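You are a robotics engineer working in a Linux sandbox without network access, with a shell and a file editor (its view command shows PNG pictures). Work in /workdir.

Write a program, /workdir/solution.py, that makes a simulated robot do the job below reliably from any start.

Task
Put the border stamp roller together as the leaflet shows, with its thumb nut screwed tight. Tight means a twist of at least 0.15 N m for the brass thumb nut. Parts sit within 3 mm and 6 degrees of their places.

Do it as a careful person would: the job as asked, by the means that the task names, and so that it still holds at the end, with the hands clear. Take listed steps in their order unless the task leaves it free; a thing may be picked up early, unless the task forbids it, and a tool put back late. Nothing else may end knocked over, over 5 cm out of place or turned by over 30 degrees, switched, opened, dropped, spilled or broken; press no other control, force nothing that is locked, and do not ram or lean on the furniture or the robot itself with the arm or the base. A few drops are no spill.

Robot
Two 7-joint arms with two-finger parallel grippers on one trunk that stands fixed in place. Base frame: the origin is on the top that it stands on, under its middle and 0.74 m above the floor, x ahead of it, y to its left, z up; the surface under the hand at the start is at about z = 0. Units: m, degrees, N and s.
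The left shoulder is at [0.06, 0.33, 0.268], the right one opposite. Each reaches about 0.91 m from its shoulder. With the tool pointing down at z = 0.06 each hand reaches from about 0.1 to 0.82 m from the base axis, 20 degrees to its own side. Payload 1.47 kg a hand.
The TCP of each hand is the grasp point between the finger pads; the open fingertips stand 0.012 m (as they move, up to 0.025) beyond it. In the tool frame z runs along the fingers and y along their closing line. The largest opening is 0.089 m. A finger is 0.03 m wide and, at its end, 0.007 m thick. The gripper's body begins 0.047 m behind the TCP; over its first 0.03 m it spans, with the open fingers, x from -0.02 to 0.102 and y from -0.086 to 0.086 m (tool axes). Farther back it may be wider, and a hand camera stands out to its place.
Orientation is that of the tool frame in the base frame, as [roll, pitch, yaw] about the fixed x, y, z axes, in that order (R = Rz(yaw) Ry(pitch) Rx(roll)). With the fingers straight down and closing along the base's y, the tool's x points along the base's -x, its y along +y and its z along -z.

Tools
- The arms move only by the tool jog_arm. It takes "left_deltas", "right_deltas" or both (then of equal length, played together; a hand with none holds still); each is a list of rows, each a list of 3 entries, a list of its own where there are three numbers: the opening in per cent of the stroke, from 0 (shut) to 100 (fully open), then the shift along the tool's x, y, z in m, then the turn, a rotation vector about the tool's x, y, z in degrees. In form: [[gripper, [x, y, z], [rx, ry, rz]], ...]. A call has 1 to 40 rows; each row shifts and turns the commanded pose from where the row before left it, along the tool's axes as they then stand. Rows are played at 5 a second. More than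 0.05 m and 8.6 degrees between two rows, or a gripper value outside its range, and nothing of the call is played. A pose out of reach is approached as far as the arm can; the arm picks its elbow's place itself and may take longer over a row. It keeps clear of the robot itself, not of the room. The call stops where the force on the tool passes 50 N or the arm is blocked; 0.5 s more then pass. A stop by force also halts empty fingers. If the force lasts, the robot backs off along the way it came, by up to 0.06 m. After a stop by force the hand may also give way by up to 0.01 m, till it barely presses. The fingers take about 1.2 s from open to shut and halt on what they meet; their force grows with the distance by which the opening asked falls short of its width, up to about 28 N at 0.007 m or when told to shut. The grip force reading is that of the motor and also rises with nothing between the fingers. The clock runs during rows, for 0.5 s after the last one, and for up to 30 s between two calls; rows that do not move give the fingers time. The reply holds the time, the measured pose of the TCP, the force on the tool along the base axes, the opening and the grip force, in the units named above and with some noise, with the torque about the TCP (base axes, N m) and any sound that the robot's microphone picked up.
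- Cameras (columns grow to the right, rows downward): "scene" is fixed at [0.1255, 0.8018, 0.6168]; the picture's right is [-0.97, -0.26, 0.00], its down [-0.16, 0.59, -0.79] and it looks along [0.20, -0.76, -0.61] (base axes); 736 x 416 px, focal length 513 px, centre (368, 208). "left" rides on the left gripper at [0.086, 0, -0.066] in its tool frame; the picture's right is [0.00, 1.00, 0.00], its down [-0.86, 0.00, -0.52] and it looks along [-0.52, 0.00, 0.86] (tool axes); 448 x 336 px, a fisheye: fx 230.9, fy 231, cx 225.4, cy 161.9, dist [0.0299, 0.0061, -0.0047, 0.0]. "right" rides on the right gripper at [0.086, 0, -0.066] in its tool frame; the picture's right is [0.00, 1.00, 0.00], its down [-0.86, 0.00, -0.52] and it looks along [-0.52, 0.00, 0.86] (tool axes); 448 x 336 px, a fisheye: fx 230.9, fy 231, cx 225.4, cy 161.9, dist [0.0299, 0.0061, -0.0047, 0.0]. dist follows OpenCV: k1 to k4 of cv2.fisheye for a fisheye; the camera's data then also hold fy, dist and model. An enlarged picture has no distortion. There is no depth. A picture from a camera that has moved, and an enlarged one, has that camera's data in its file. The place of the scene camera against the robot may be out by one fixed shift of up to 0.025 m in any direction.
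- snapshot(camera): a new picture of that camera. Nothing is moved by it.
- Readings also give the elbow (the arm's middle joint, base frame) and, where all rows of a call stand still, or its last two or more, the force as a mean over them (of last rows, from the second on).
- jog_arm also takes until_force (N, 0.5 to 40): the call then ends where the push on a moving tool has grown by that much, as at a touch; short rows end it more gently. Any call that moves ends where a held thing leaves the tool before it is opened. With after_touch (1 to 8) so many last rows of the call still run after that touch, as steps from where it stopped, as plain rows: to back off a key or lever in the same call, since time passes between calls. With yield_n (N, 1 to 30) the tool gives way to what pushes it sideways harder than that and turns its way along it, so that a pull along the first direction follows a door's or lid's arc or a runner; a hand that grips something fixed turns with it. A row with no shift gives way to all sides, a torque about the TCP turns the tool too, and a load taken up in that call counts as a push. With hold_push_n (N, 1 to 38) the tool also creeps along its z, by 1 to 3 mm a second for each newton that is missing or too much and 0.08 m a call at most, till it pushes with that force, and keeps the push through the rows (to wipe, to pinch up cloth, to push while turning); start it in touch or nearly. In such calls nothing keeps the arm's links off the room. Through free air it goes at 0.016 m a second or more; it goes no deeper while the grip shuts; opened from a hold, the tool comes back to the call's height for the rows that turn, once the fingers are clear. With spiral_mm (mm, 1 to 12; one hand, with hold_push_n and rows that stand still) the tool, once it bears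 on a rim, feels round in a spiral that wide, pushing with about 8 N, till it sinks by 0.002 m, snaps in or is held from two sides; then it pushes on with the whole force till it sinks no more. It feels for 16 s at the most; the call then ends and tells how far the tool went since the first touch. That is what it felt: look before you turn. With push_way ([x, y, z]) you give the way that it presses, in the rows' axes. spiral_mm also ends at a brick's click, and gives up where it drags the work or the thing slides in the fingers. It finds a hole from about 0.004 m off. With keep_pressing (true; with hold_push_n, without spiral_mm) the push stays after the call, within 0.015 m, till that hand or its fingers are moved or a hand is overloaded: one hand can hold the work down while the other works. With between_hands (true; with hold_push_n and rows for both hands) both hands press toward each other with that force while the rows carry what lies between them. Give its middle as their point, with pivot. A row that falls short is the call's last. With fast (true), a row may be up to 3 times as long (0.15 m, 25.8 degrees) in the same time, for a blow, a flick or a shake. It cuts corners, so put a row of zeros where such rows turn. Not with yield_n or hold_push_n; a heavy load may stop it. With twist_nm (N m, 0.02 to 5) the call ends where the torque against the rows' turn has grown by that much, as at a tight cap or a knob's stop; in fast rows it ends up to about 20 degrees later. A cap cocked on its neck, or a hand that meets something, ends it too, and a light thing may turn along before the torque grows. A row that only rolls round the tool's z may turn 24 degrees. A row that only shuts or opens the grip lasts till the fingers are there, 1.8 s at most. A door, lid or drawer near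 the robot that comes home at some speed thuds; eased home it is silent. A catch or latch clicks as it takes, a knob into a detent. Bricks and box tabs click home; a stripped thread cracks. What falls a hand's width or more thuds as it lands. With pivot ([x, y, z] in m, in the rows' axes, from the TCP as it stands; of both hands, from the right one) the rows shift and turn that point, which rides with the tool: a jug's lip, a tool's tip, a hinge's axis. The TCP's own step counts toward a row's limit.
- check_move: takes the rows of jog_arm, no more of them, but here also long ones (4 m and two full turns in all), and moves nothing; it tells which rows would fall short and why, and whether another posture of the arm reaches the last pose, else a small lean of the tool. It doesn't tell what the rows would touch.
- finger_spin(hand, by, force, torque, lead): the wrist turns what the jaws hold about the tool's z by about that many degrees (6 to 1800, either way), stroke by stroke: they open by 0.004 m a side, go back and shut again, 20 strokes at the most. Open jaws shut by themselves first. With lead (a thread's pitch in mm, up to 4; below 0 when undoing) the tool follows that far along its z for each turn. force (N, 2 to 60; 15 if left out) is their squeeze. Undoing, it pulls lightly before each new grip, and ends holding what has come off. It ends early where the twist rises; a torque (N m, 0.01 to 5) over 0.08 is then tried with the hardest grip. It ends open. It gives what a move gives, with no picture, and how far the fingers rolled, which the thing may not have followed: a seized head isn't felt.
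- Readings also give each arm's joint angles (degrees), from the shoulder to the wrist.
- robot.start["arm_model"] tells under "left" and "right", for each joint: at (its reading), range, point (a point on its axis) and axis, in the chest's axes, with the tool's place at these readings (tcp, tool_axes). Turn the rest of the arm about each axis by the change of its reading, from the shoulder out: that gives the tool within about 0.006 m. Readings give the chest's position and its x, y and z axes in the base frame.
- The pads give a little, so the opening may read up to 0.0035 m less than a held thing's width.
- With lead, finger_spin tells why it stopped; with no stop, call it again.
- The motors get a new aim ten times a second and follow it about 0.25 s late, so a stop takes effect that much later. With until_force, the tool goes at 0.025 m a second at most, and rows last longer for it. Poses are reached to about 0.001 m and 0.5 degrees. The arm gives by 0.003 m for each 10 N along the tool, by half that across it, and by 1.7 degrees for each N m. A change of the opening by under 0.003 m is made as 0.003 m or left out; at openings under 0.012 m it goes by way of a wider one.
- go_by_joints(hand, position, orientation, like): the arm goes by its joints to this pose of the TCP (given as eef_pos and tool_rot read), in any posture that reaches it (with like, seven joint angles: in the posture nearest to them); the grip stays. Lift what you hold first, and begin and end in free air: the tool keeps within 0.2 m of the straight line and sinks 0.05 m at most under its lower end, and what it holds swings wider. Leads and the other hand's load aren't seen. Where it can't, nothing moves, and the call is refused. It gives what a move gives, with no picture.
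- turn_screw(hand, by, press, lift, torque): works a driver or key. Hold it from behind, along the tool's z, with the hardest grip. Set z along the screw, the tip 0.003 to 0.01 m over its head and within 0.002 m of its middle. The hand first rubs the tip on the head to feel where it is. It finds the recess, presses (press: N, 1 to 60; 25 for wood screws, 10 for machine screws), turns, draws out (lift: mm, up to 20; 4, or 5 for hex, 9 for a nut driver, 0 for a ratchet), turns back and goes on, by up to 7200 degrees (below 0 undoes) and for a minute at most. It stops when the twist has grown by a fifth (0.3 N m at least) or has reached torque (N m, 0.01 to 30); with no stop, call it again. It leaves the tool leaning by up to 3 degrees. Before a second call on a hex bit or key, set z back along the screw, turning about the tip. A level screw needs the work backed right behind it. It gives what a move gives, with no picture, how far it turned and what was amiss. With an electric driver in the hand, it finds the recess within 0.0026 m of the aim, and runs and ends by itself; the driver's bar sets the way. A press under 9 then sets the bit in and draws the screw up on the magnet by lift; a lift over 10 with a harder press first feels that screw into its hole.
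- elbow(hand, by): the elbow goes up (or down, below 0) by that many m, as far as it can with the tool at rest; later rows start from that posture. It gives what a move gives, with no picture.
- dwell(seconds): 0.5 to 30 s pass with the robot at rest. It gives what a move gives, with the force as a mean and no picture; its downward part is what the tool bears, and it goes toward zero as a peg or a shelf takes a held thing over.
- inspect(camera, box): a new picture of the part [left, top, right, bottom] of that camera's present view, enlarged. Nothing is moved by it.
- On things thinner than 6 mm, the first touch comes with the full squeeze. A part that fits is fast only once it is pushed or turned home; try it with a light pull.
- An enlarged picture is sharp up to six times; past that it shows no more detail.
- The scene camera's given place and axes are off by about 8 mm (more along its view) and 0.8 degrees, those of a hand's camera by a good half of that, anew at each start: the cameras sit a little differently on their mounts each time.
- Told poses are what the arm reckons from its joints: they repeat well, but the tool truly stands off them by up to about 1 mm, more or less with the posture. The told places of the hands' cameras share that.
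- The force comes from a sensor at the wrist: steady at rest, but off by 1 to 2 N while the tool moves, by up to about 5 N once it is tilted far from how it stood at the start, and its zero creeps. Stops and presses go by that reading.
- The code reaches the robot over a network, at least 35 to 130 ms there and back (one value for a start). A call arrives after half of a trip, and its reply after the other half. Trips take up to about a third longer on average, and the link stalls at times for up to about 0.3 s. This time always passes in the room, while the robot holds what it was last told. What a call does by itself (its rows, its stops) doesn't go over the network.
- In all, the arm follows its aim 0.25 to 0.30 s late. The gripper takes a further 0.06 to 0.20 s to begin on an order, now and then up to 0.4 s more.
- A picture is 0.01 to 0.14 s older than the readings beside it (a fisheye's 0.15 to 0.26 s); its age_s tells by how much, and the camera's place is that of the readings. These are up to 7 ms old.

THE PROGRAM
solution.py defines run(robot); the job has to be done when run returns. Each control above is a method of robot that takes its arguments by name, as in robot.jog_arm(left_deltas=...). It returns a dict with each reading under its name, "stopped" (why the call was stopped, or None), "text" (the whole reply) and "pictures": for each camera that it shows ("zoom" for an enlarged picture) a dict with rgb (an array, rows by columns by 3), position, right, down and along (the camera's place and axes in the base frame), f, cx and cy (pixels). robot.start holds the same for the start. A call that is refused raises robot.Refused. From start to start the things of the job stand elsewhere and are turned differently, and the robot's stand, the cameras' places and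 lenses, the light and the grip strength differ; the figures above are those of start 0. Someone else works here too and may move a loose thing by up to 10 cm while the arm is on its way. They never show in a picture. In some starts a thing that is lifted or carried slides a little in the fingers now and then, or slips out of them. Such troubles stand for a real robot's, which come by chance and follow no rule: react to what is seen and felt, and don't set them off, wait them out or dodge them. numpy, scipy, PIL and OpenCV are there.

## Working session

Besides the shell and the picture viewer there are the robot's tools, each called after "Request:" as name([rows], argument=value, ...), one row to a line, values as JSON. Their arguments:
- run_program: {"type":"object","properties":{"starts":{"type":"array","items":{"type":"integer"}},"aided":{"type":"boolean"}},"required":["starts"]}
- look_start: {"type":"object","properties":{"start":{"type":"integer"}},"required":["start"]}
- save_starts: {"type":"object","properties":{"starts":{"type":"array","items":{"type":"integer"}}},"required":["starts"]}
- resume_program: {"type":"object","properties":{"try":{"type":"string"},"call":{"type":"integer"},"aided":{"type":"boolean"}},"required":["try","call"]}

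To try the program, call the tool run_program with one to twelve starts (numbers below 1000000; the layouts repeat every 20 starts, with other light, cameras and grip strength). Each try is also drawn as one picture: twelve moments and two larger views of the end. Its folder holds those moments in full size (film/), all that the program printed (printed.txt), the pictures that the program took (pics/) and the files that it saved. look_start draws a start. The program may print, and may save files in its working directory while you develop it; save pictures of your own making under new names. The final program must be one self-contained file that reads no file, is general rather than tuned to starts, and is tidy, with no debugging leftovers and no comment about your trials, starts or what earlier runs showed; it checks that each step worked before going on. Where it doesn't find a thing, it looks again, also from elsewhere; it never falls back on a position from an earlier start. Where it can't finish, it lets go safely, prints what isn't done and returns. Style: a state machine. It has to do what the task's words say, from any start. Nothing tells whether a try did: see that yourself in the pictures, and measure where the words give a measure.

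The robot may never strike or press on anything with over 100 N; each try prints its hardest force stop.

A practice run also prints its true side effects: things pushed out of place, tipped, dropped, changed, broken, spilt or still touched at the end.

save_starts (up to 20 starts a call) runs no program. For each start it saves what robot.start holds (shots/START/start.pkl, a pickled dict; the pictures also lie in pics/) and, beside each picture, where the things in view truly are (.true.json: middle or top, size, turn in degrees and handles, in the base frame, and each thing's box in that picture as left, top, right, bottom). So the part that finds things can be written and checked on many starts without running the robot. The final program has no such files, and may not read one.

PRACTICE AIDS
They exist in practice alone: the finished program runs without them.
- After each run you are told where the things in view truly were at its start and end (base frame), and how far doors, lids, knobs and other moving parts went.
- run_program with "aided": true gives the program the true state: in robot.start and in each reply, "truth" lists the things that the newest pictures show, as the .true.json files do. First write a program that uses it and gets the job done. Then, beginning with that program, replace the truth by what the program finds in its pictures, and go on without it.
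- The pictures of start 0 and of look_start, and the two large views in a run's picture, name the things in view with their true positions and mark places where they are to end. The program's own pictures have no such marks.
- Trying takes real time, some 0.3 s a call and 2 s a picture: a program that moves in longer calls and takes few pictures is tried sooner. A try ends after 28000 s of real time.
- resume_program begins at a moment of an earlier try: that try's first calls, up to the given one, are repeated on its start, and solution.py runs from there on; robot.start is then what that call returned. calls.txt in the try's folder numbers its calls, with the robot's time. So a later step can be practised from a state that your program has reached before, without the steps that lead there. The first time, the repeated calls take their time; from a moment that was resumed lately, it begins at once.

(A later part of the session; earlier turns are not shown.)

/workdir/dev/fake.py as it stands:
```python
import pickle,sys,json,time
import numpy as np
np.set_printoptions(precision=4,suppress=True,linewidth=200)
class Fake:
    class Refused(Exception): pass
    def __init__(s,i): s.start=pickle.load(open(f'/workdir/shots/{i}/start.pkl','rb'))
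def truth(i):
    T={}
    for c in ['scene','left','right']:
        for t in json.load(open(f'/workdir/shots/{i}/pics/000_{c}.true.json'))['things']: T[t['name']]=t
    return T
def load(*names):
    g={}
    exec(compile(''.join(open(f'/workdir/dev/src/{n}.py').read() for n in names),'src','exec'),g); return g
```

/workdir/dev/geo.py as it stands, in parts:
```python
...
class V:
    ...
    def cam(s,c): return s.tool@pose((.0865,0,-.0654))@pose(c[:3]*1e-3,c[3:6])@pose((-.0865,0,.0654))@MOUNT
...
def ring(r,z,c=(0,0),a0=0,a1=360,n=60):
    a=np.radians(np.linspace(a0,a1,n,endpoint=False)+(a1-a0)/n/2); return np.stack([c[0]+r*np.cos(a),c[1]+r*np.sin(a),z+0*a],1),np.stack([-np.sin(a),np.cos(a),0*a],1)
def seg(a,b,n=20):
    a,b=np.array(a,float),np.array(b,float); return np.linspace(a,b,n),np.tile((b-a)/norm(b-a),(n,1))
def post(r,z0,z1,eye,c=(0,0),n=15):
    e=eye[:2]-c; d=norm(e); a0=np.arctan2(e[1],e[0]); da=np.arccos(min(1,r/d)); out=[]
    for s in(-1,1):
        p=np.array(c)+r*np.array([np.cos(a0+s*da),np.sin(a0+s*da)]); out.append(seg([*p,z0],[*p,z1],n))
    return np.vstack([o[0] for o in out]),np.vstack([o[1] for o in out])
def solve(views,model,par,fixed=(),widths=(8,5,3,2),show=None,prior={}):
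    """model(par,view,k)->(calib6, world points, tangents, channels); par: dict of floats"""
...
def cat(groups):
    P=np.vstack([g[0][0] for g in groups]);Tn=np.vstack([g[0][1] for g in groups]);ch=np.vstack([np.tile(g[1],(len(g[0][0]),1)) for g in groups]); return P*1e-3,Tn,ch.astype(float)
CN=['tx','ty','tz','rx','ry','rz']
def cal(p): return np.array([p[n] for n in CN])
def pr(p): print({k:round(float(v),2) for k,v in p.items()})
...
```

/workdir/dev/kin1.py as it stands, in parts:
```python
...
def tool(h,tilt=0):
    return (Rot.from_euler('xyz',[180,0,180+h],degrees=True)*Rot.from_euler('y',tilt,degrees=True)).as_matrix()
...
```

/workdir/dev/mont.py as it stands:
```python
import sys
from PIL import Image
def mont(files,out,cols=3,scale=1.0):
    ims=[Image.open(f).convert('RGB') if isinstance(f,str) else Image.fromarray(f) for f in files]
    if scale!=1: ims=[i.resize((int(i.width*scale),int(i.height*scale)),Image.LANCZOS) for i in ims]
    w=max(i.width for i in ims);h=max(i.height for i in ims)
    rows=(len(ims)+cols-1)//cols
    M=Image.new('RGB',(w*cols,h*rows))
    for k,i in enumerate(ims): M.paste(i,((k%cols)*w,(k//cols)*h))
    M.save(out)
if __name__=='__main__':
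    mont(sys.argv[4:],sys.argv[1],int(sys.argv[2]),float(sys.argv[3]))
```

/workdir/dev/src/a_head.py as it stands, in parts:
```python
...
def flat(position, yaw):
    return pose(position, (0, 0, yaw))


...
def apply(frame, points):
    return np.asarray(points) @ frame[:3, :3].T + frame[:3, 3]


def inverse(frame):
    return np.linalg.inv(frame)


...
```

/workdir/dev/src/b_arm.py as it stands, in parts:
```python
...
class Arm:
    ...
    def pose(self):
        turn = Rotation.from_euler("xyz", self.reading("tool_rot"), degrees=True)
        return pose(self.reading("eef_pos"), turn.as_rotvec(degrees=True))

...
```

View /workdir/dev/a.png

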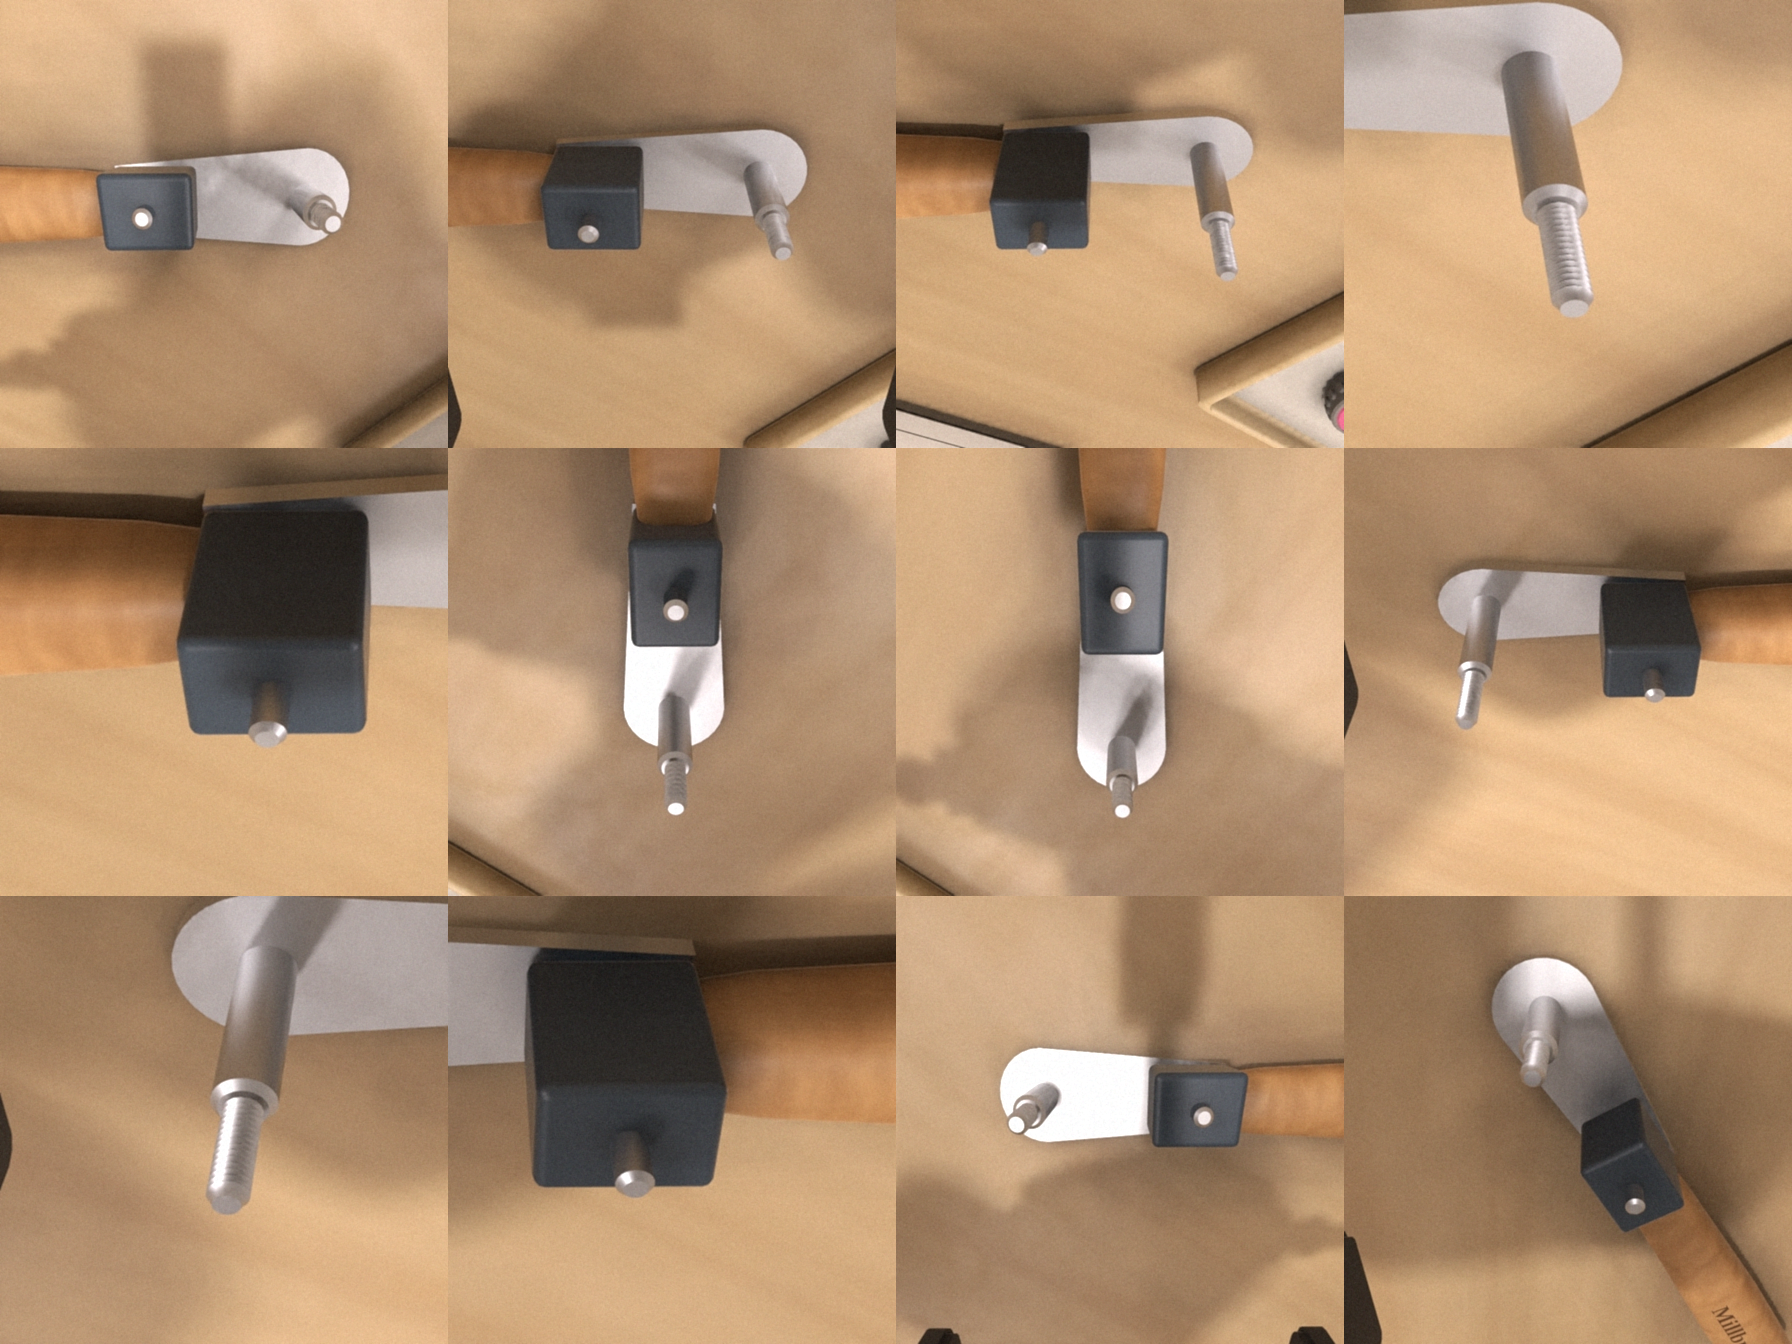

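```bash
cd /workdir/dev && cat > t7.py <<'EOF'
from geo import *
T,S,D=pickle.load(open('../runs/005_start4/d.pkl','rb'))
FP=dict(a1=-14.25,a1b=-14.36,w=44.4,a2=10.45,a3=11.55,a4=52.2,a4b=52.17,a5=58.5,a5b=58.37)
def fmodel(p,v,s):
    g=[seg([p['a1'],s*p['w'],-24],[p['a1b'],s*p['w'],7],24),seg([11,s*p['w'],p['a2']],[-10,s*p['w'],p['a2']],16),
       seg([14,s*47.5,p['a3']],[14,s*51,p['a3']],10),seg([15,s*p['a4'],1],[15,s*p['a4b'],9],12),seg([8,s*p['a5'],-25],[8,s*p['a5b'],-6],16)]
    P=np.vstack([a for a,b in g])*1e-3; Tn=np.vstack([b for a,b in g])
    return apply(v.tool,P),Tn@v.tool[:3,:3].T,np.zeros((len(P),3))
fv=[V(d,'tool') for d in D[2:4]]
q=dict(zip(CN,[-3.4,-1.5,-.5,-.35,-.1,.05]))
q=solve(fv,lambda p,v,k:(cal(p),)+fmodel(FP,v,(-1,1)[k]),q,widths=(8,5,3,2)); C=cal(q); print(C)
if __name__=='__main__':
  vs=[V(d,'tool') for d in D if d['tag'] in('handle','axle','block')]
  h=T['roller handle']; H=flat(h['centre'][:2]+[0],h['yaw'])@pose((-.081,0,0))
  par=dict(x=H[0,3]*1e3,y=H[1,3]*1e3,yaw=h['yaw'],b0=42,b1=70,bw=11,zb=32.5,px=56,zp=40,rp=1.8,rp2=3,zp2=38.8,rt=16,zt=4,tw=13,ra=5,rs=3,zs=49,rs2=1.8,zsh=32,rsh=5)
  def model(p,v,k):
    F=flat((p['x']*1e-3,p['y']*1e-3,0),p['yaw']); eye=apply(inverse(F),v.cam(C)[:3,3])*1e3; g=[]
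    A=[0,0,0]
    if v.d['tag']!='axle':
      g+=[(seg([p['b0']+3,s*p['bw'],p['zb']],[p['b1']-3,s*p['bw'],p['zb']]),A) for s in (-1,1) if eye[1]*s<p['bw']]
      g+=[(seg([x,-8,p['zb']],[x,8,p['zb']]),A) for s,x in ((-1,p['b0']),(1,p['b1'])) if (eye[0]-x)*s<0]
      g+=[(ring(p['rp'],p['zp'],(p['px'],0),n=20),A)]
      a=np.degrees(np.arctan2(eye[1],eye[0]-56))+180
      g+=[(ring(p['rp2'],p['zp2'],(p['px'],0),a-80,a+80,n=20),A)]
    if v.d['tag']!='block':
      g+=[(ring(p['rt'],p['zt'],(0,0),90,270,40),A),(ring(p['rs2'],p['zs'],n=20),A),(post(p['ra'],6,29,eye),A),(post(p['rs'],37,46,eye),A)]
      g+=[(seg([1,s*p['rt'],p['zt']],[40,s*p['tw'],p['zt']]),A) for s in(-1,1)]
      a=np.degrees(np.arctan2(eye[1],eye[0]))
      g+=[(ring(p['rsh'],p['zsh'],(0,0),a-80,a+80,n=20),A)]
    P,Tn,ch=cat(g); o=np.array([p.get(f'{a}{k}',0) for a in 'xyz'])*1e-3
    return C,apply(F,P)+o,Tn@F[:3,:3].T,ch
  par=solve(vs,model,par,widths=(8,5,4,3)); pr(par)
  ex={f'{a}{k}':0. for k in range(len(vs)) for a in 'xyz'}; par.update(ex)
  par=solve(vs,model,par,widths=(4,3,2,2),prior={n:.1 for n in ex},show=(12,4,.52)); pr({k:v for k,v in par.items() if k not in ex})
EOF
python t7.py
```

```text
median res px 0.199 156
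[-3.3091 -1.6241 -1.1819 -0.4067 -0.1406  0.0184]Traceback (most recent call last):
  File "/workdir/dev/t7.py", line 32, in <module>
    par=solve(vs,model,par,widths=(8,5,4,3)); pr(par)
  File "/workdir/dev/geo.py", line 47, in solve
    s=least_squares(res,[par[n] for n in names],loss='soft_l1',f_scale=max(.4,w/5),max_nfev=15); par.update(zip(names,s.x))
    return func(*args, **kwargs)
    result = trf(vector_fun.fun, vector_fun.jac, x0, f0, J0, lb, ub, ftol, xtol,
                 gtol, max_nfev, x_scale, loss_function, tr_solver,
                 tr_options.copy(), verbose, callback=callback_wrapped)
    return trf_no_bounds(
        fun, jac, x0, f0, J0, ftol, xtol, gtol, max_nfev, x_scale,
        loss_function, tr_solver, tr_options, verbose, callback=callback)
    f_new = fun(x_new)
    self._update_fun()
    ~~~~~~~~~~~~~~~~^^
    self.f = self.fun_wrapped(xp_copy(self.x))
             ~~~~~~~~~~~~~~~~^^^^^^^^^^^^^^^^^
    return np.atleast_1d(self.fun(x))
                         ~~~~~~~~^^^
    return self.f(x, *self.args, **self.kwargs)
           ~~~~~~^^^^^^^^^^^^^^^^^^^^^^^^^^^^^^
  File "/workdir/dev/geo.py", line 44, in res
    c,P,_,_=model(q,v,k); r.append((((v.proj(c,P)-e)*n).sum(1))[ok])
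                                      ~~~~~~~~~~~^~
ValueError: operands could not be broadcast together with shapes (280,2) (260,2) 
```

View /workdir/dev/a.png

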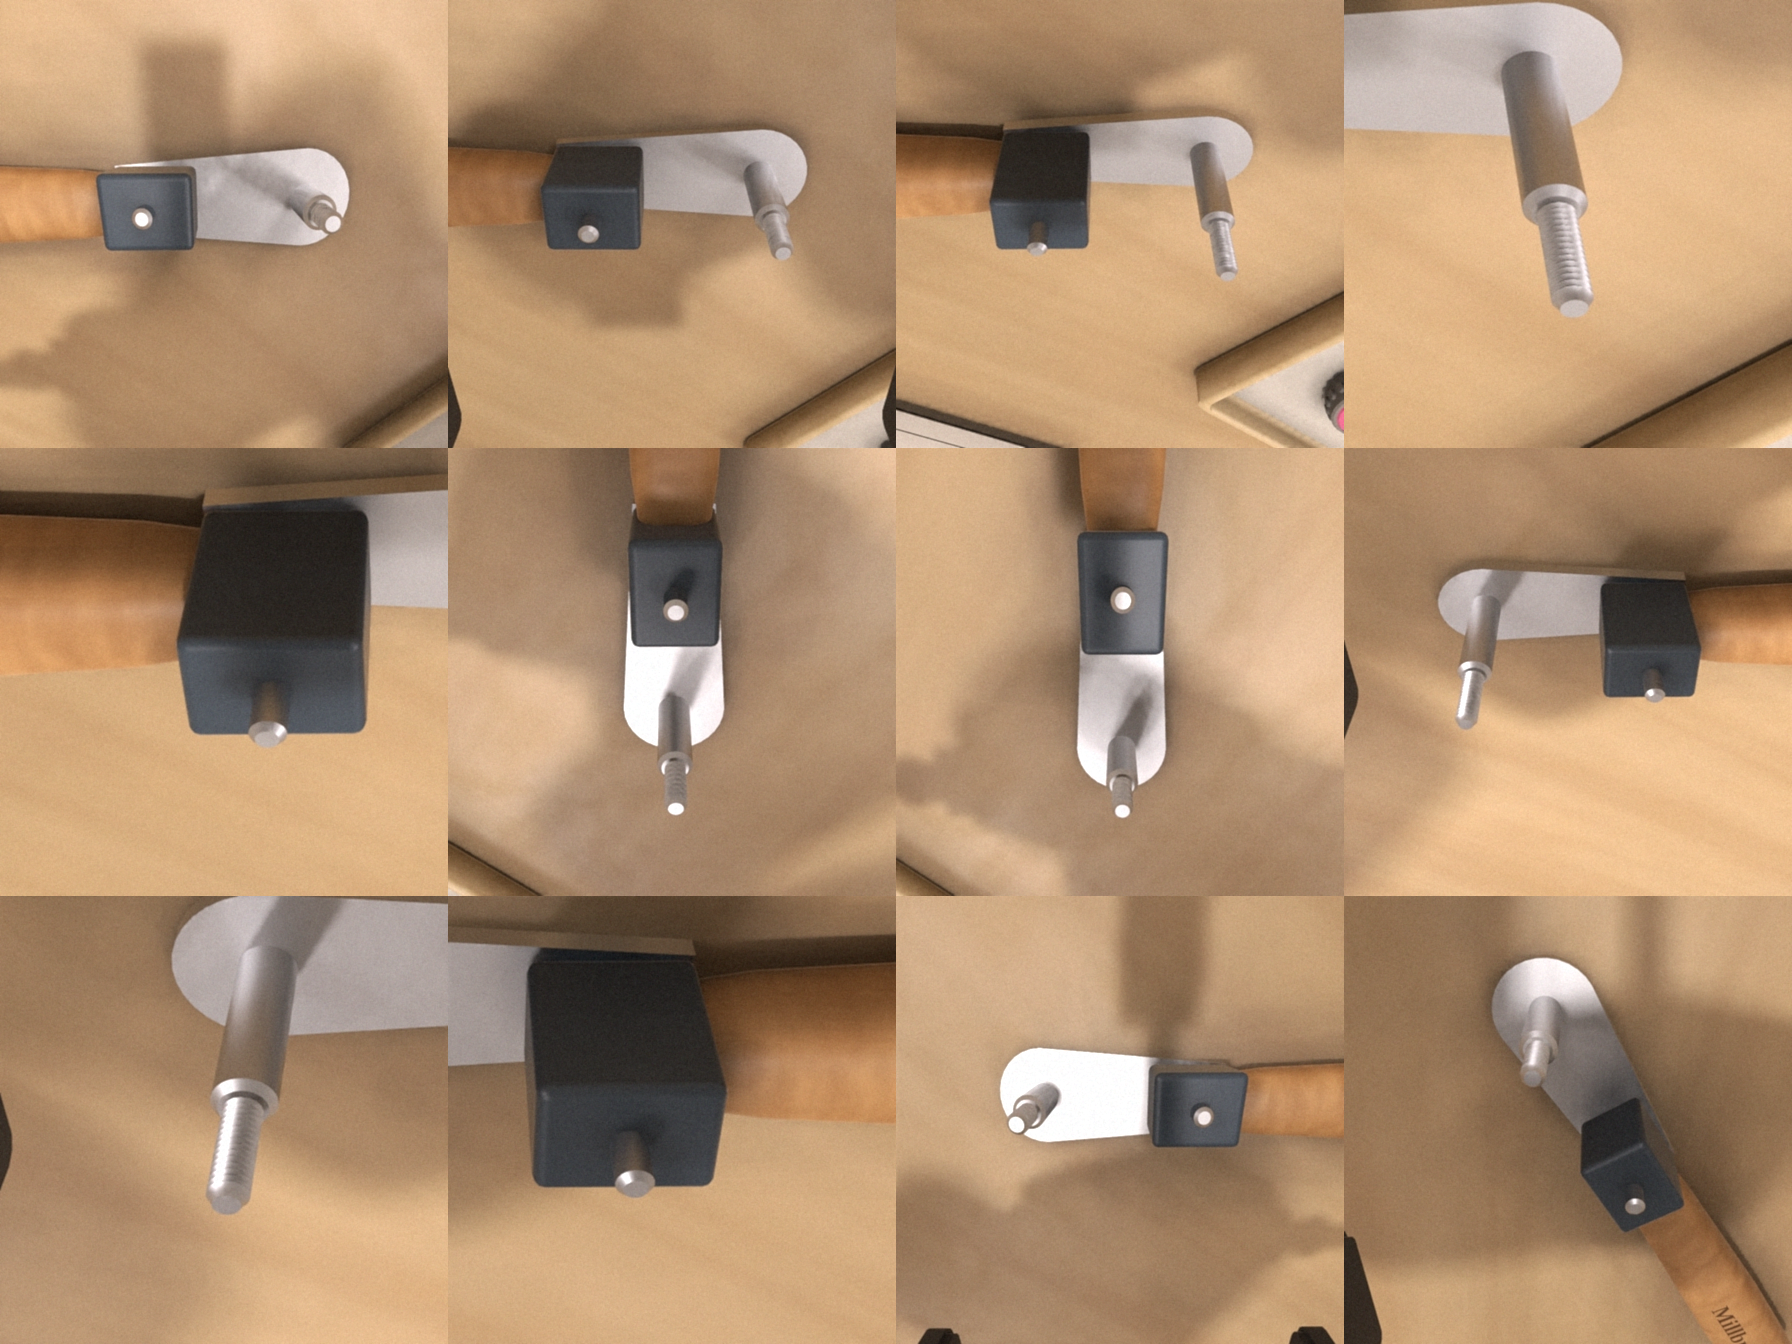

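```bash
cd /workdir/dev && python - <<'EOF'
s=open('t7.py').read()
s=s.replace("if eye[1]*s<p['bw']]","if e0[1]*s<11]").replace("if (eye[0]-x)*s<0]","if (e0[0]-56-14*s)*s<0]").replace("; g=[]\n","; g=[]; e0=apply(inverse(H),v.cam(C)[:3,3])*1e3\n")
open('t7.py','w').write(s)
EOF
python t7.py
```

```text
median res px 0.199 156
[-3.3091 -1.6241 -1.1819 -0.4067 -0.1406  0.0184]
median res px 0.471 2134
{'x': 294.96, 'y': 216.66, 'yaw': -55.07, 'b0': 37.97, 'b1': 68.69, 'bw': 10.71, 'zb': 33.13, 'px': 55.11, 'zp': 40.68, 'rp': 0.99, 'rp2': 1.93, 'zp2': 40.04, 'rt': 16.04, 'zt': 5.05, 'tw': 12.94, 'ra': 4.85, 'rs': 2.87, 'zs': 50.04, 'rs2': 1.99, 'zsh': 32.77, 'rsh': 4.94}
median res px 0.194 2157
{'x': 294.89, 'y': 216.74, 'yaw': -55.03, 'b0': 38.21, 'b1': 68.65, 'bw': 10.69, 'zb': 33.14, 'px': 55.06, 'zp': 41.1, 'rp': 0.37, 'rp2': 1.71, 'zp2': 40.17, 'rt': 15.98, 'zt': 5.15, 'tw': 12.99, 'ra': 4.94, 'rs': 2.9, 'zs': 50.07, 'rs2': 1.99, 'zsh': 32.91, 'rsh': 5.0}
```

View /workdir/dev/a.png

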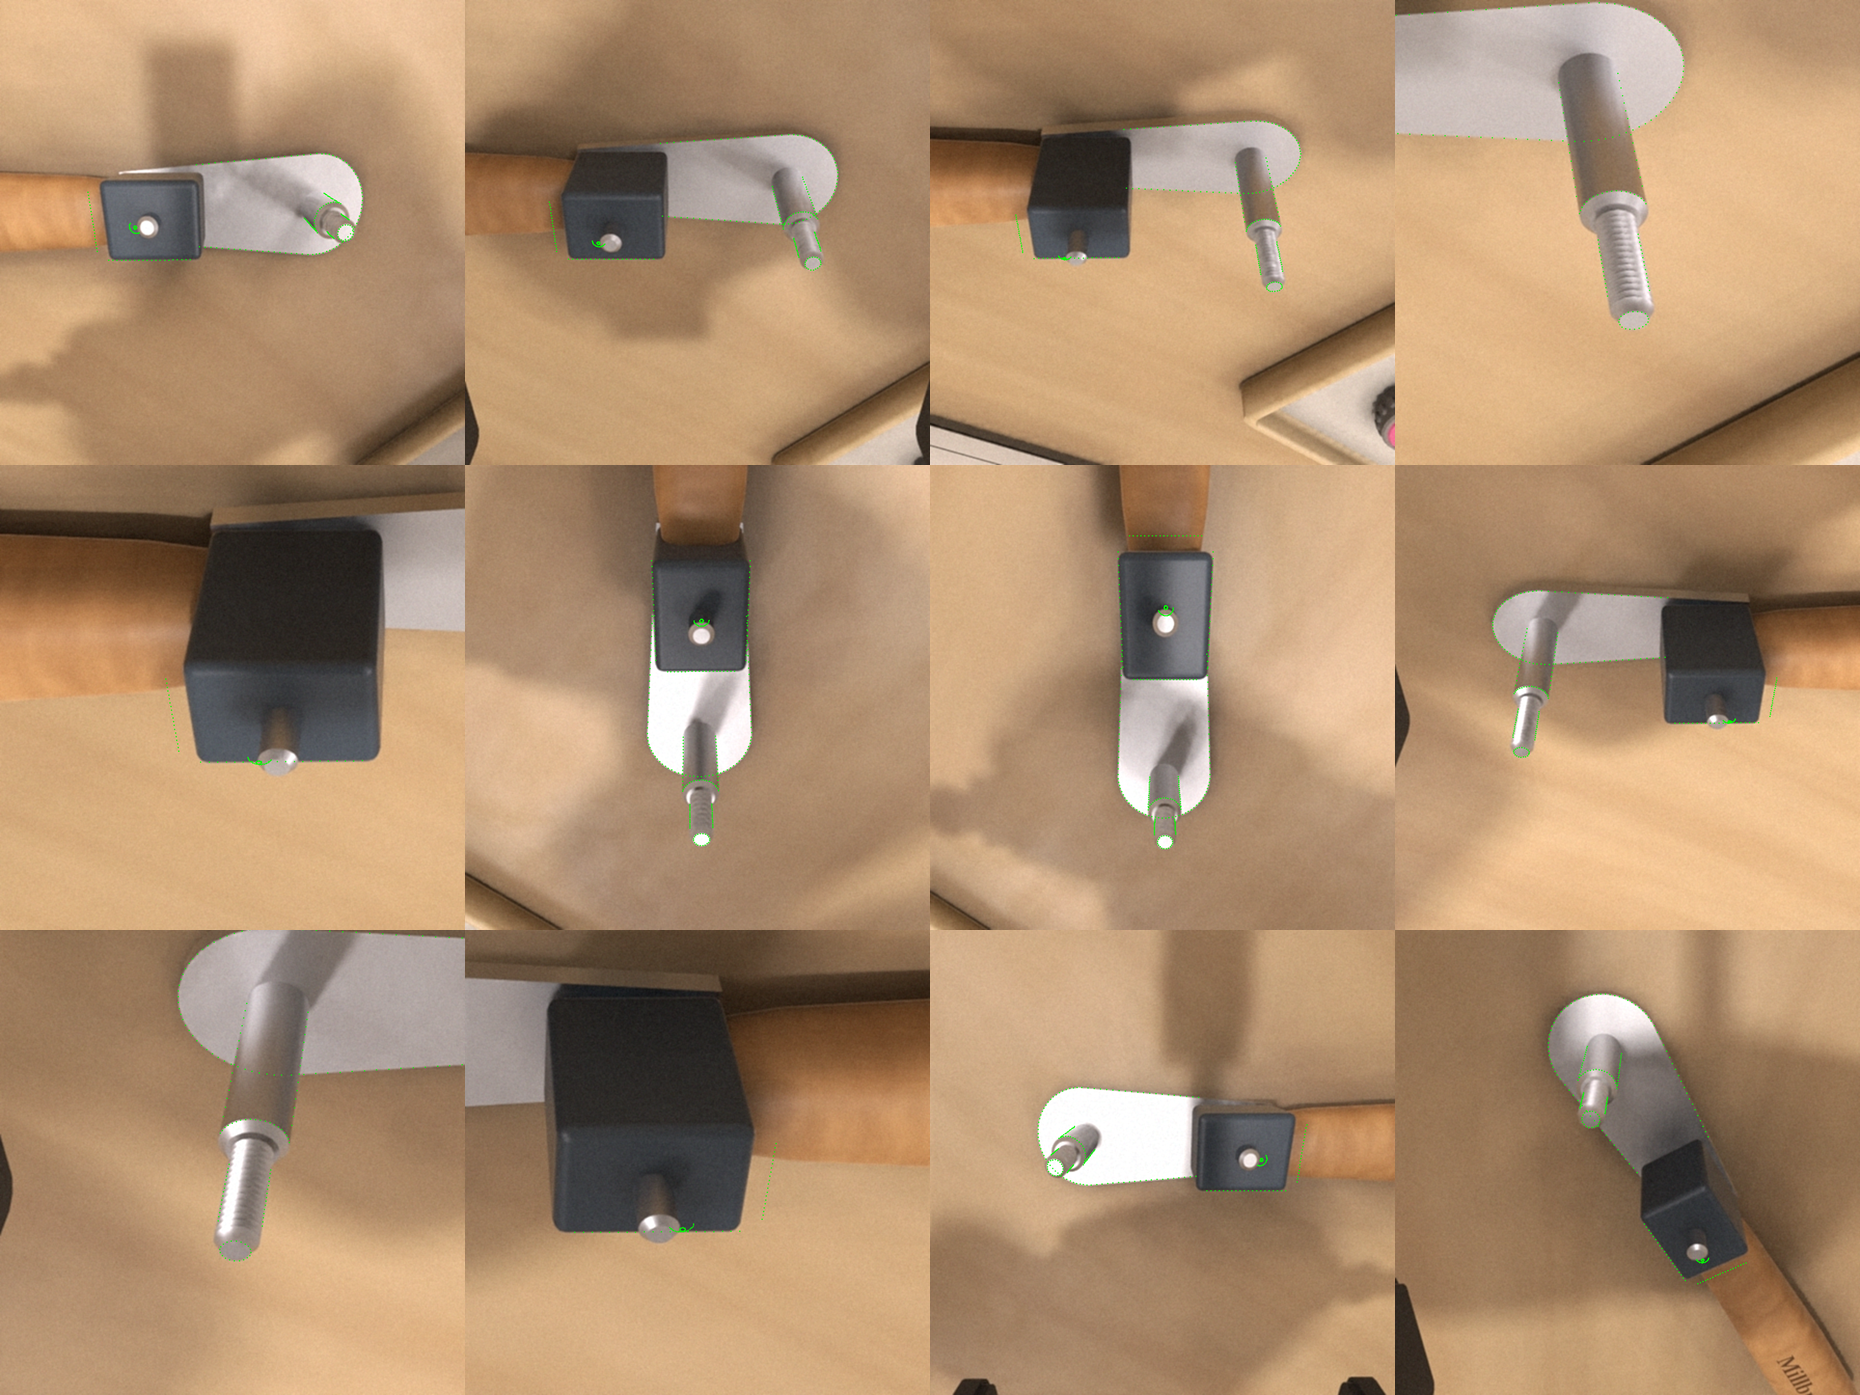

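```bash
cd /workdir/dev && sed -i 's/b0=42,b1=70,bw=11,zb=32.5,px=56,zp=40,rp=1.8,rp2=3,zp2=38.8,rt=16,zt=4,tw=13,ra=5,rs=3,zs=49,rs2=1.8,zsh=32/b0=38.2,b1=65.8,bw=10.7,zb=33.1,px=52,zp=41,rp=2,rp2=3,zp2=40,rt=16,zt=5,tw=13,ra=5,rs=3,zs=50,rs2=2,zsh=33/; s/widths=(8,5,4,3))/widths=(5,4,3))/' t7.py && python t7.py && python - <<'EOF'
import pickle
from mont import mont
T,S,D=pickle.load(open('../runs/005_start4/d.pkl','rb'))
mont([d['pic']['rgb'] for d in D[23:]],'b.png',5,.85)
EOF
```

```text
median res px 0.199 156
[-3.3091 -1.6241 -1.1819 -0.4067 -0.1406  0.0184]
median res px 0.441 2407
{'x': 294.96, 'y': 216.66, 'yaw': -55.04, 'b0': 37.97, 'b1': 65.28, 'bw': 10.73, 'zb': 33.12, 'px': 51.87, 'zp': 40.63, 'rp': 2.47, 'rp2': 2.01, 'zp2': 41.84, 'rt': 16.04, 'zt': 5.05, 'tw': 12.94, 'ra': 4.85, 'rs': 2.88, 'zs': 50.04, 'rs2': 1.99, 'zsh': 32.76, 'rsh': 4.93}
median res px 0.159 2461
{'x': 294.93, 'y': 216.74, 'yaw': -55.02, 'b0': 38.18, 'b1': 65.45, 'bw': 10.69, 'zb': 33.23, 'px': 51.85, 'zp': 41.06, 'rp': 2.85, 'rp2': 1.87, 'zp2': 42.03, 'rt': 15.98, 'zt': 5.18, 'tw': 13.0, 'ra': 4.95, 'rs': 2.9, 'zs': 50.1, 'rs2': 2.0, 'zsh': 32.94, 'rsh': 5.01}
```

View /workdir/dev/b.png

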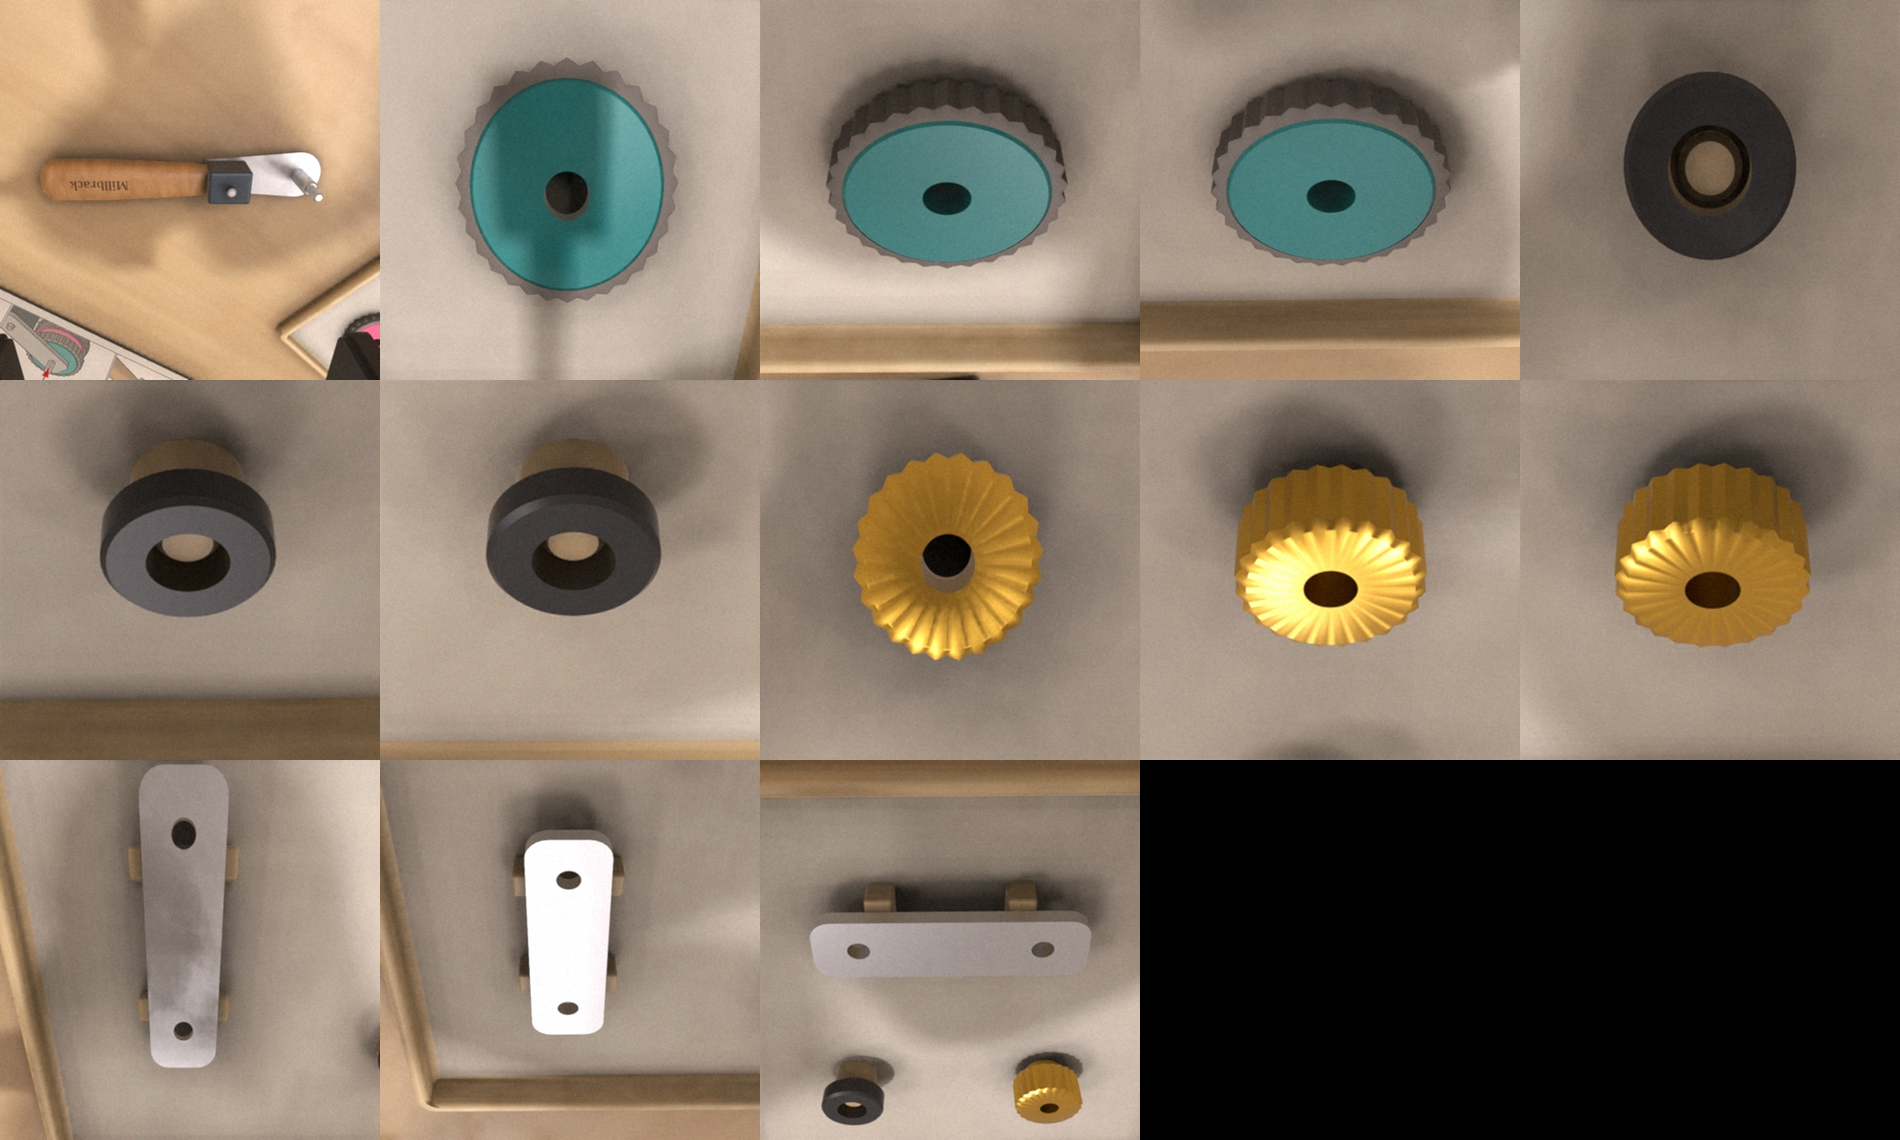

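```bash
cd /workdir/dev && cat > t8.py <<'EOF'
from t7 import *
import mont as M
A=[0,0,0]
def run(tag,par,mk,out):
  vs=[V(d,'tool') for d in D if d['tag']==tag]
  h=T[tag]; par.update(x=h['centre'][0]*1e3,y=h['centre'][1]*1e3,yaw=h['yaw'])
  def model(p,v,k):
    F=flat((p['x']*1e-3,p['y']*1e-3,0),p['yaw']); eye=apply(inverse(F),v.cam(C)[:3,3])*1e3
    P,Tn,ch=cat(mk(p,eye)); o=np.array([p.get(f'{a}{k}',0) for a in 'xyz'])*1e-3
    return C,apply(F,P)+o,Tn@F[:3,:3].T,ch
  fixed=[] if 'plate' in tag else ['yaw']
  par=solve(vs,model,par,fixed,widths=(9,7,5,4,3))
  ex={f'{a}{k}':0. for k in range(len(vs)) for a in 'xyz'}; par.update(ex)
  par=solve(vs,model,par,fixed,widths=(4,3,2,2),prior={n:.1 for n in ex},show=(3,3,.5)); print(tag,h['centre']); pr({k:v for k,v in par.items() if k not in ex})
  out.append(cv2.imread('a.png')[...,::-1].copy())
def far(eye): return np.degrees(np.arctan2(eye[1],eye[0]))+180
out=[]
run('teal stamp wheel',dict(r=22.4,z=16.3,h=5.25,zh=17),lambda p,e:[(ring(p['r'],p['z']),[1,-1,0]),(ring(p['h'],p['zh']),A)],out)
run('black spacer',dict(r=11,z=20.3,h=5.3,zh=21,zb=15,rb=11),lambda p,e:[(ring(p['r'],p['z'],(0,0),far(e)-80,far(e)+80),A),(ring(p['rb'],p['zb'],(0,0),far(e)+140,far(e)+220),A),(ring(p['h'],p['zh']),A)],out)
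run('brass thumb nut',dict(r=11.6,z=20.3,h=3.3,zh=21,zb=8),lambda p,e:[(ring(p['r'],p['z'],(0,0),far(e)-80,far(e)+80),A),(ring(p['r'],p['zb'],(0,0),far(e)+110,far(e)+250),A),(ring(p['h'],p['zh']),A)],out)
run('steel side plate',dict(a=26,b=-26,h=3.3,h2=3.3,z=19,w=11,l=39),lambda p,e:[(ring(p['h'],p['z'],(p['a'],0),n=24),A),(ring(p['h2'],p['z'],(p['b'],0),n=24),A)]+[(seg([-32,s*p['w'],p['z']],[32,s*p['w'],p['z']]),A) for s in(-1,1)]+[(seg([s*p['l'],-5,p['z']],[s*p['l'],5,p['z']]),A) for s in(-1,1)],out)
mont(out,'a.png',1)
EOF
python t8.py
```

```text
median res px 0.199 156
[-3.3091 -1.6241 -1.1819 -0.4067 -0.1406  0.0184]
median res px 0.277 353
median res px 0.101 363
teal stamp wheel [0.29, 0.435, 0.011]
{'r': 22.44, 'z': 16.04, 'h': 5.24, 'zh': 16.61, 'x': 290.61, 'y': 434.87, 'yaw': -100.0}
median res px 0.413 531
median res px 0.156 542
black spacer [0.302, -0.117, 0.017]
{'r': 10.89, 'z': 20.13, 'h': 5.27, 'zh': 20.74, 'zb': 15.46, 'rb': 10.93, 'x': 302.55, 'y': -117.01, 'yaw': -62.0}
median res px 0.7 453
median res px 0.243 411
brass thumb nut [0.335, -0.179, 0.013]
{'r': 11.61, 'z': 19.97, 'h': 3.36, 'zh': 20.79, 'zb': 7.26, 'x': 335.43, 'y': -178.65, 'yaw': -62.0}
median res px 0.412 381
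median res px 0.1 390
steel side plate [0.389, -0.11, 0.016]
{'a': 26.01, 'b': -25.99, 'h': 3.14, 'h2': 3.14, 'z': 18.6, 'w': 11.07, 'l': 39.1, 'x': 389.57, 'y': -110.3, 'yaw': -61.88}
```

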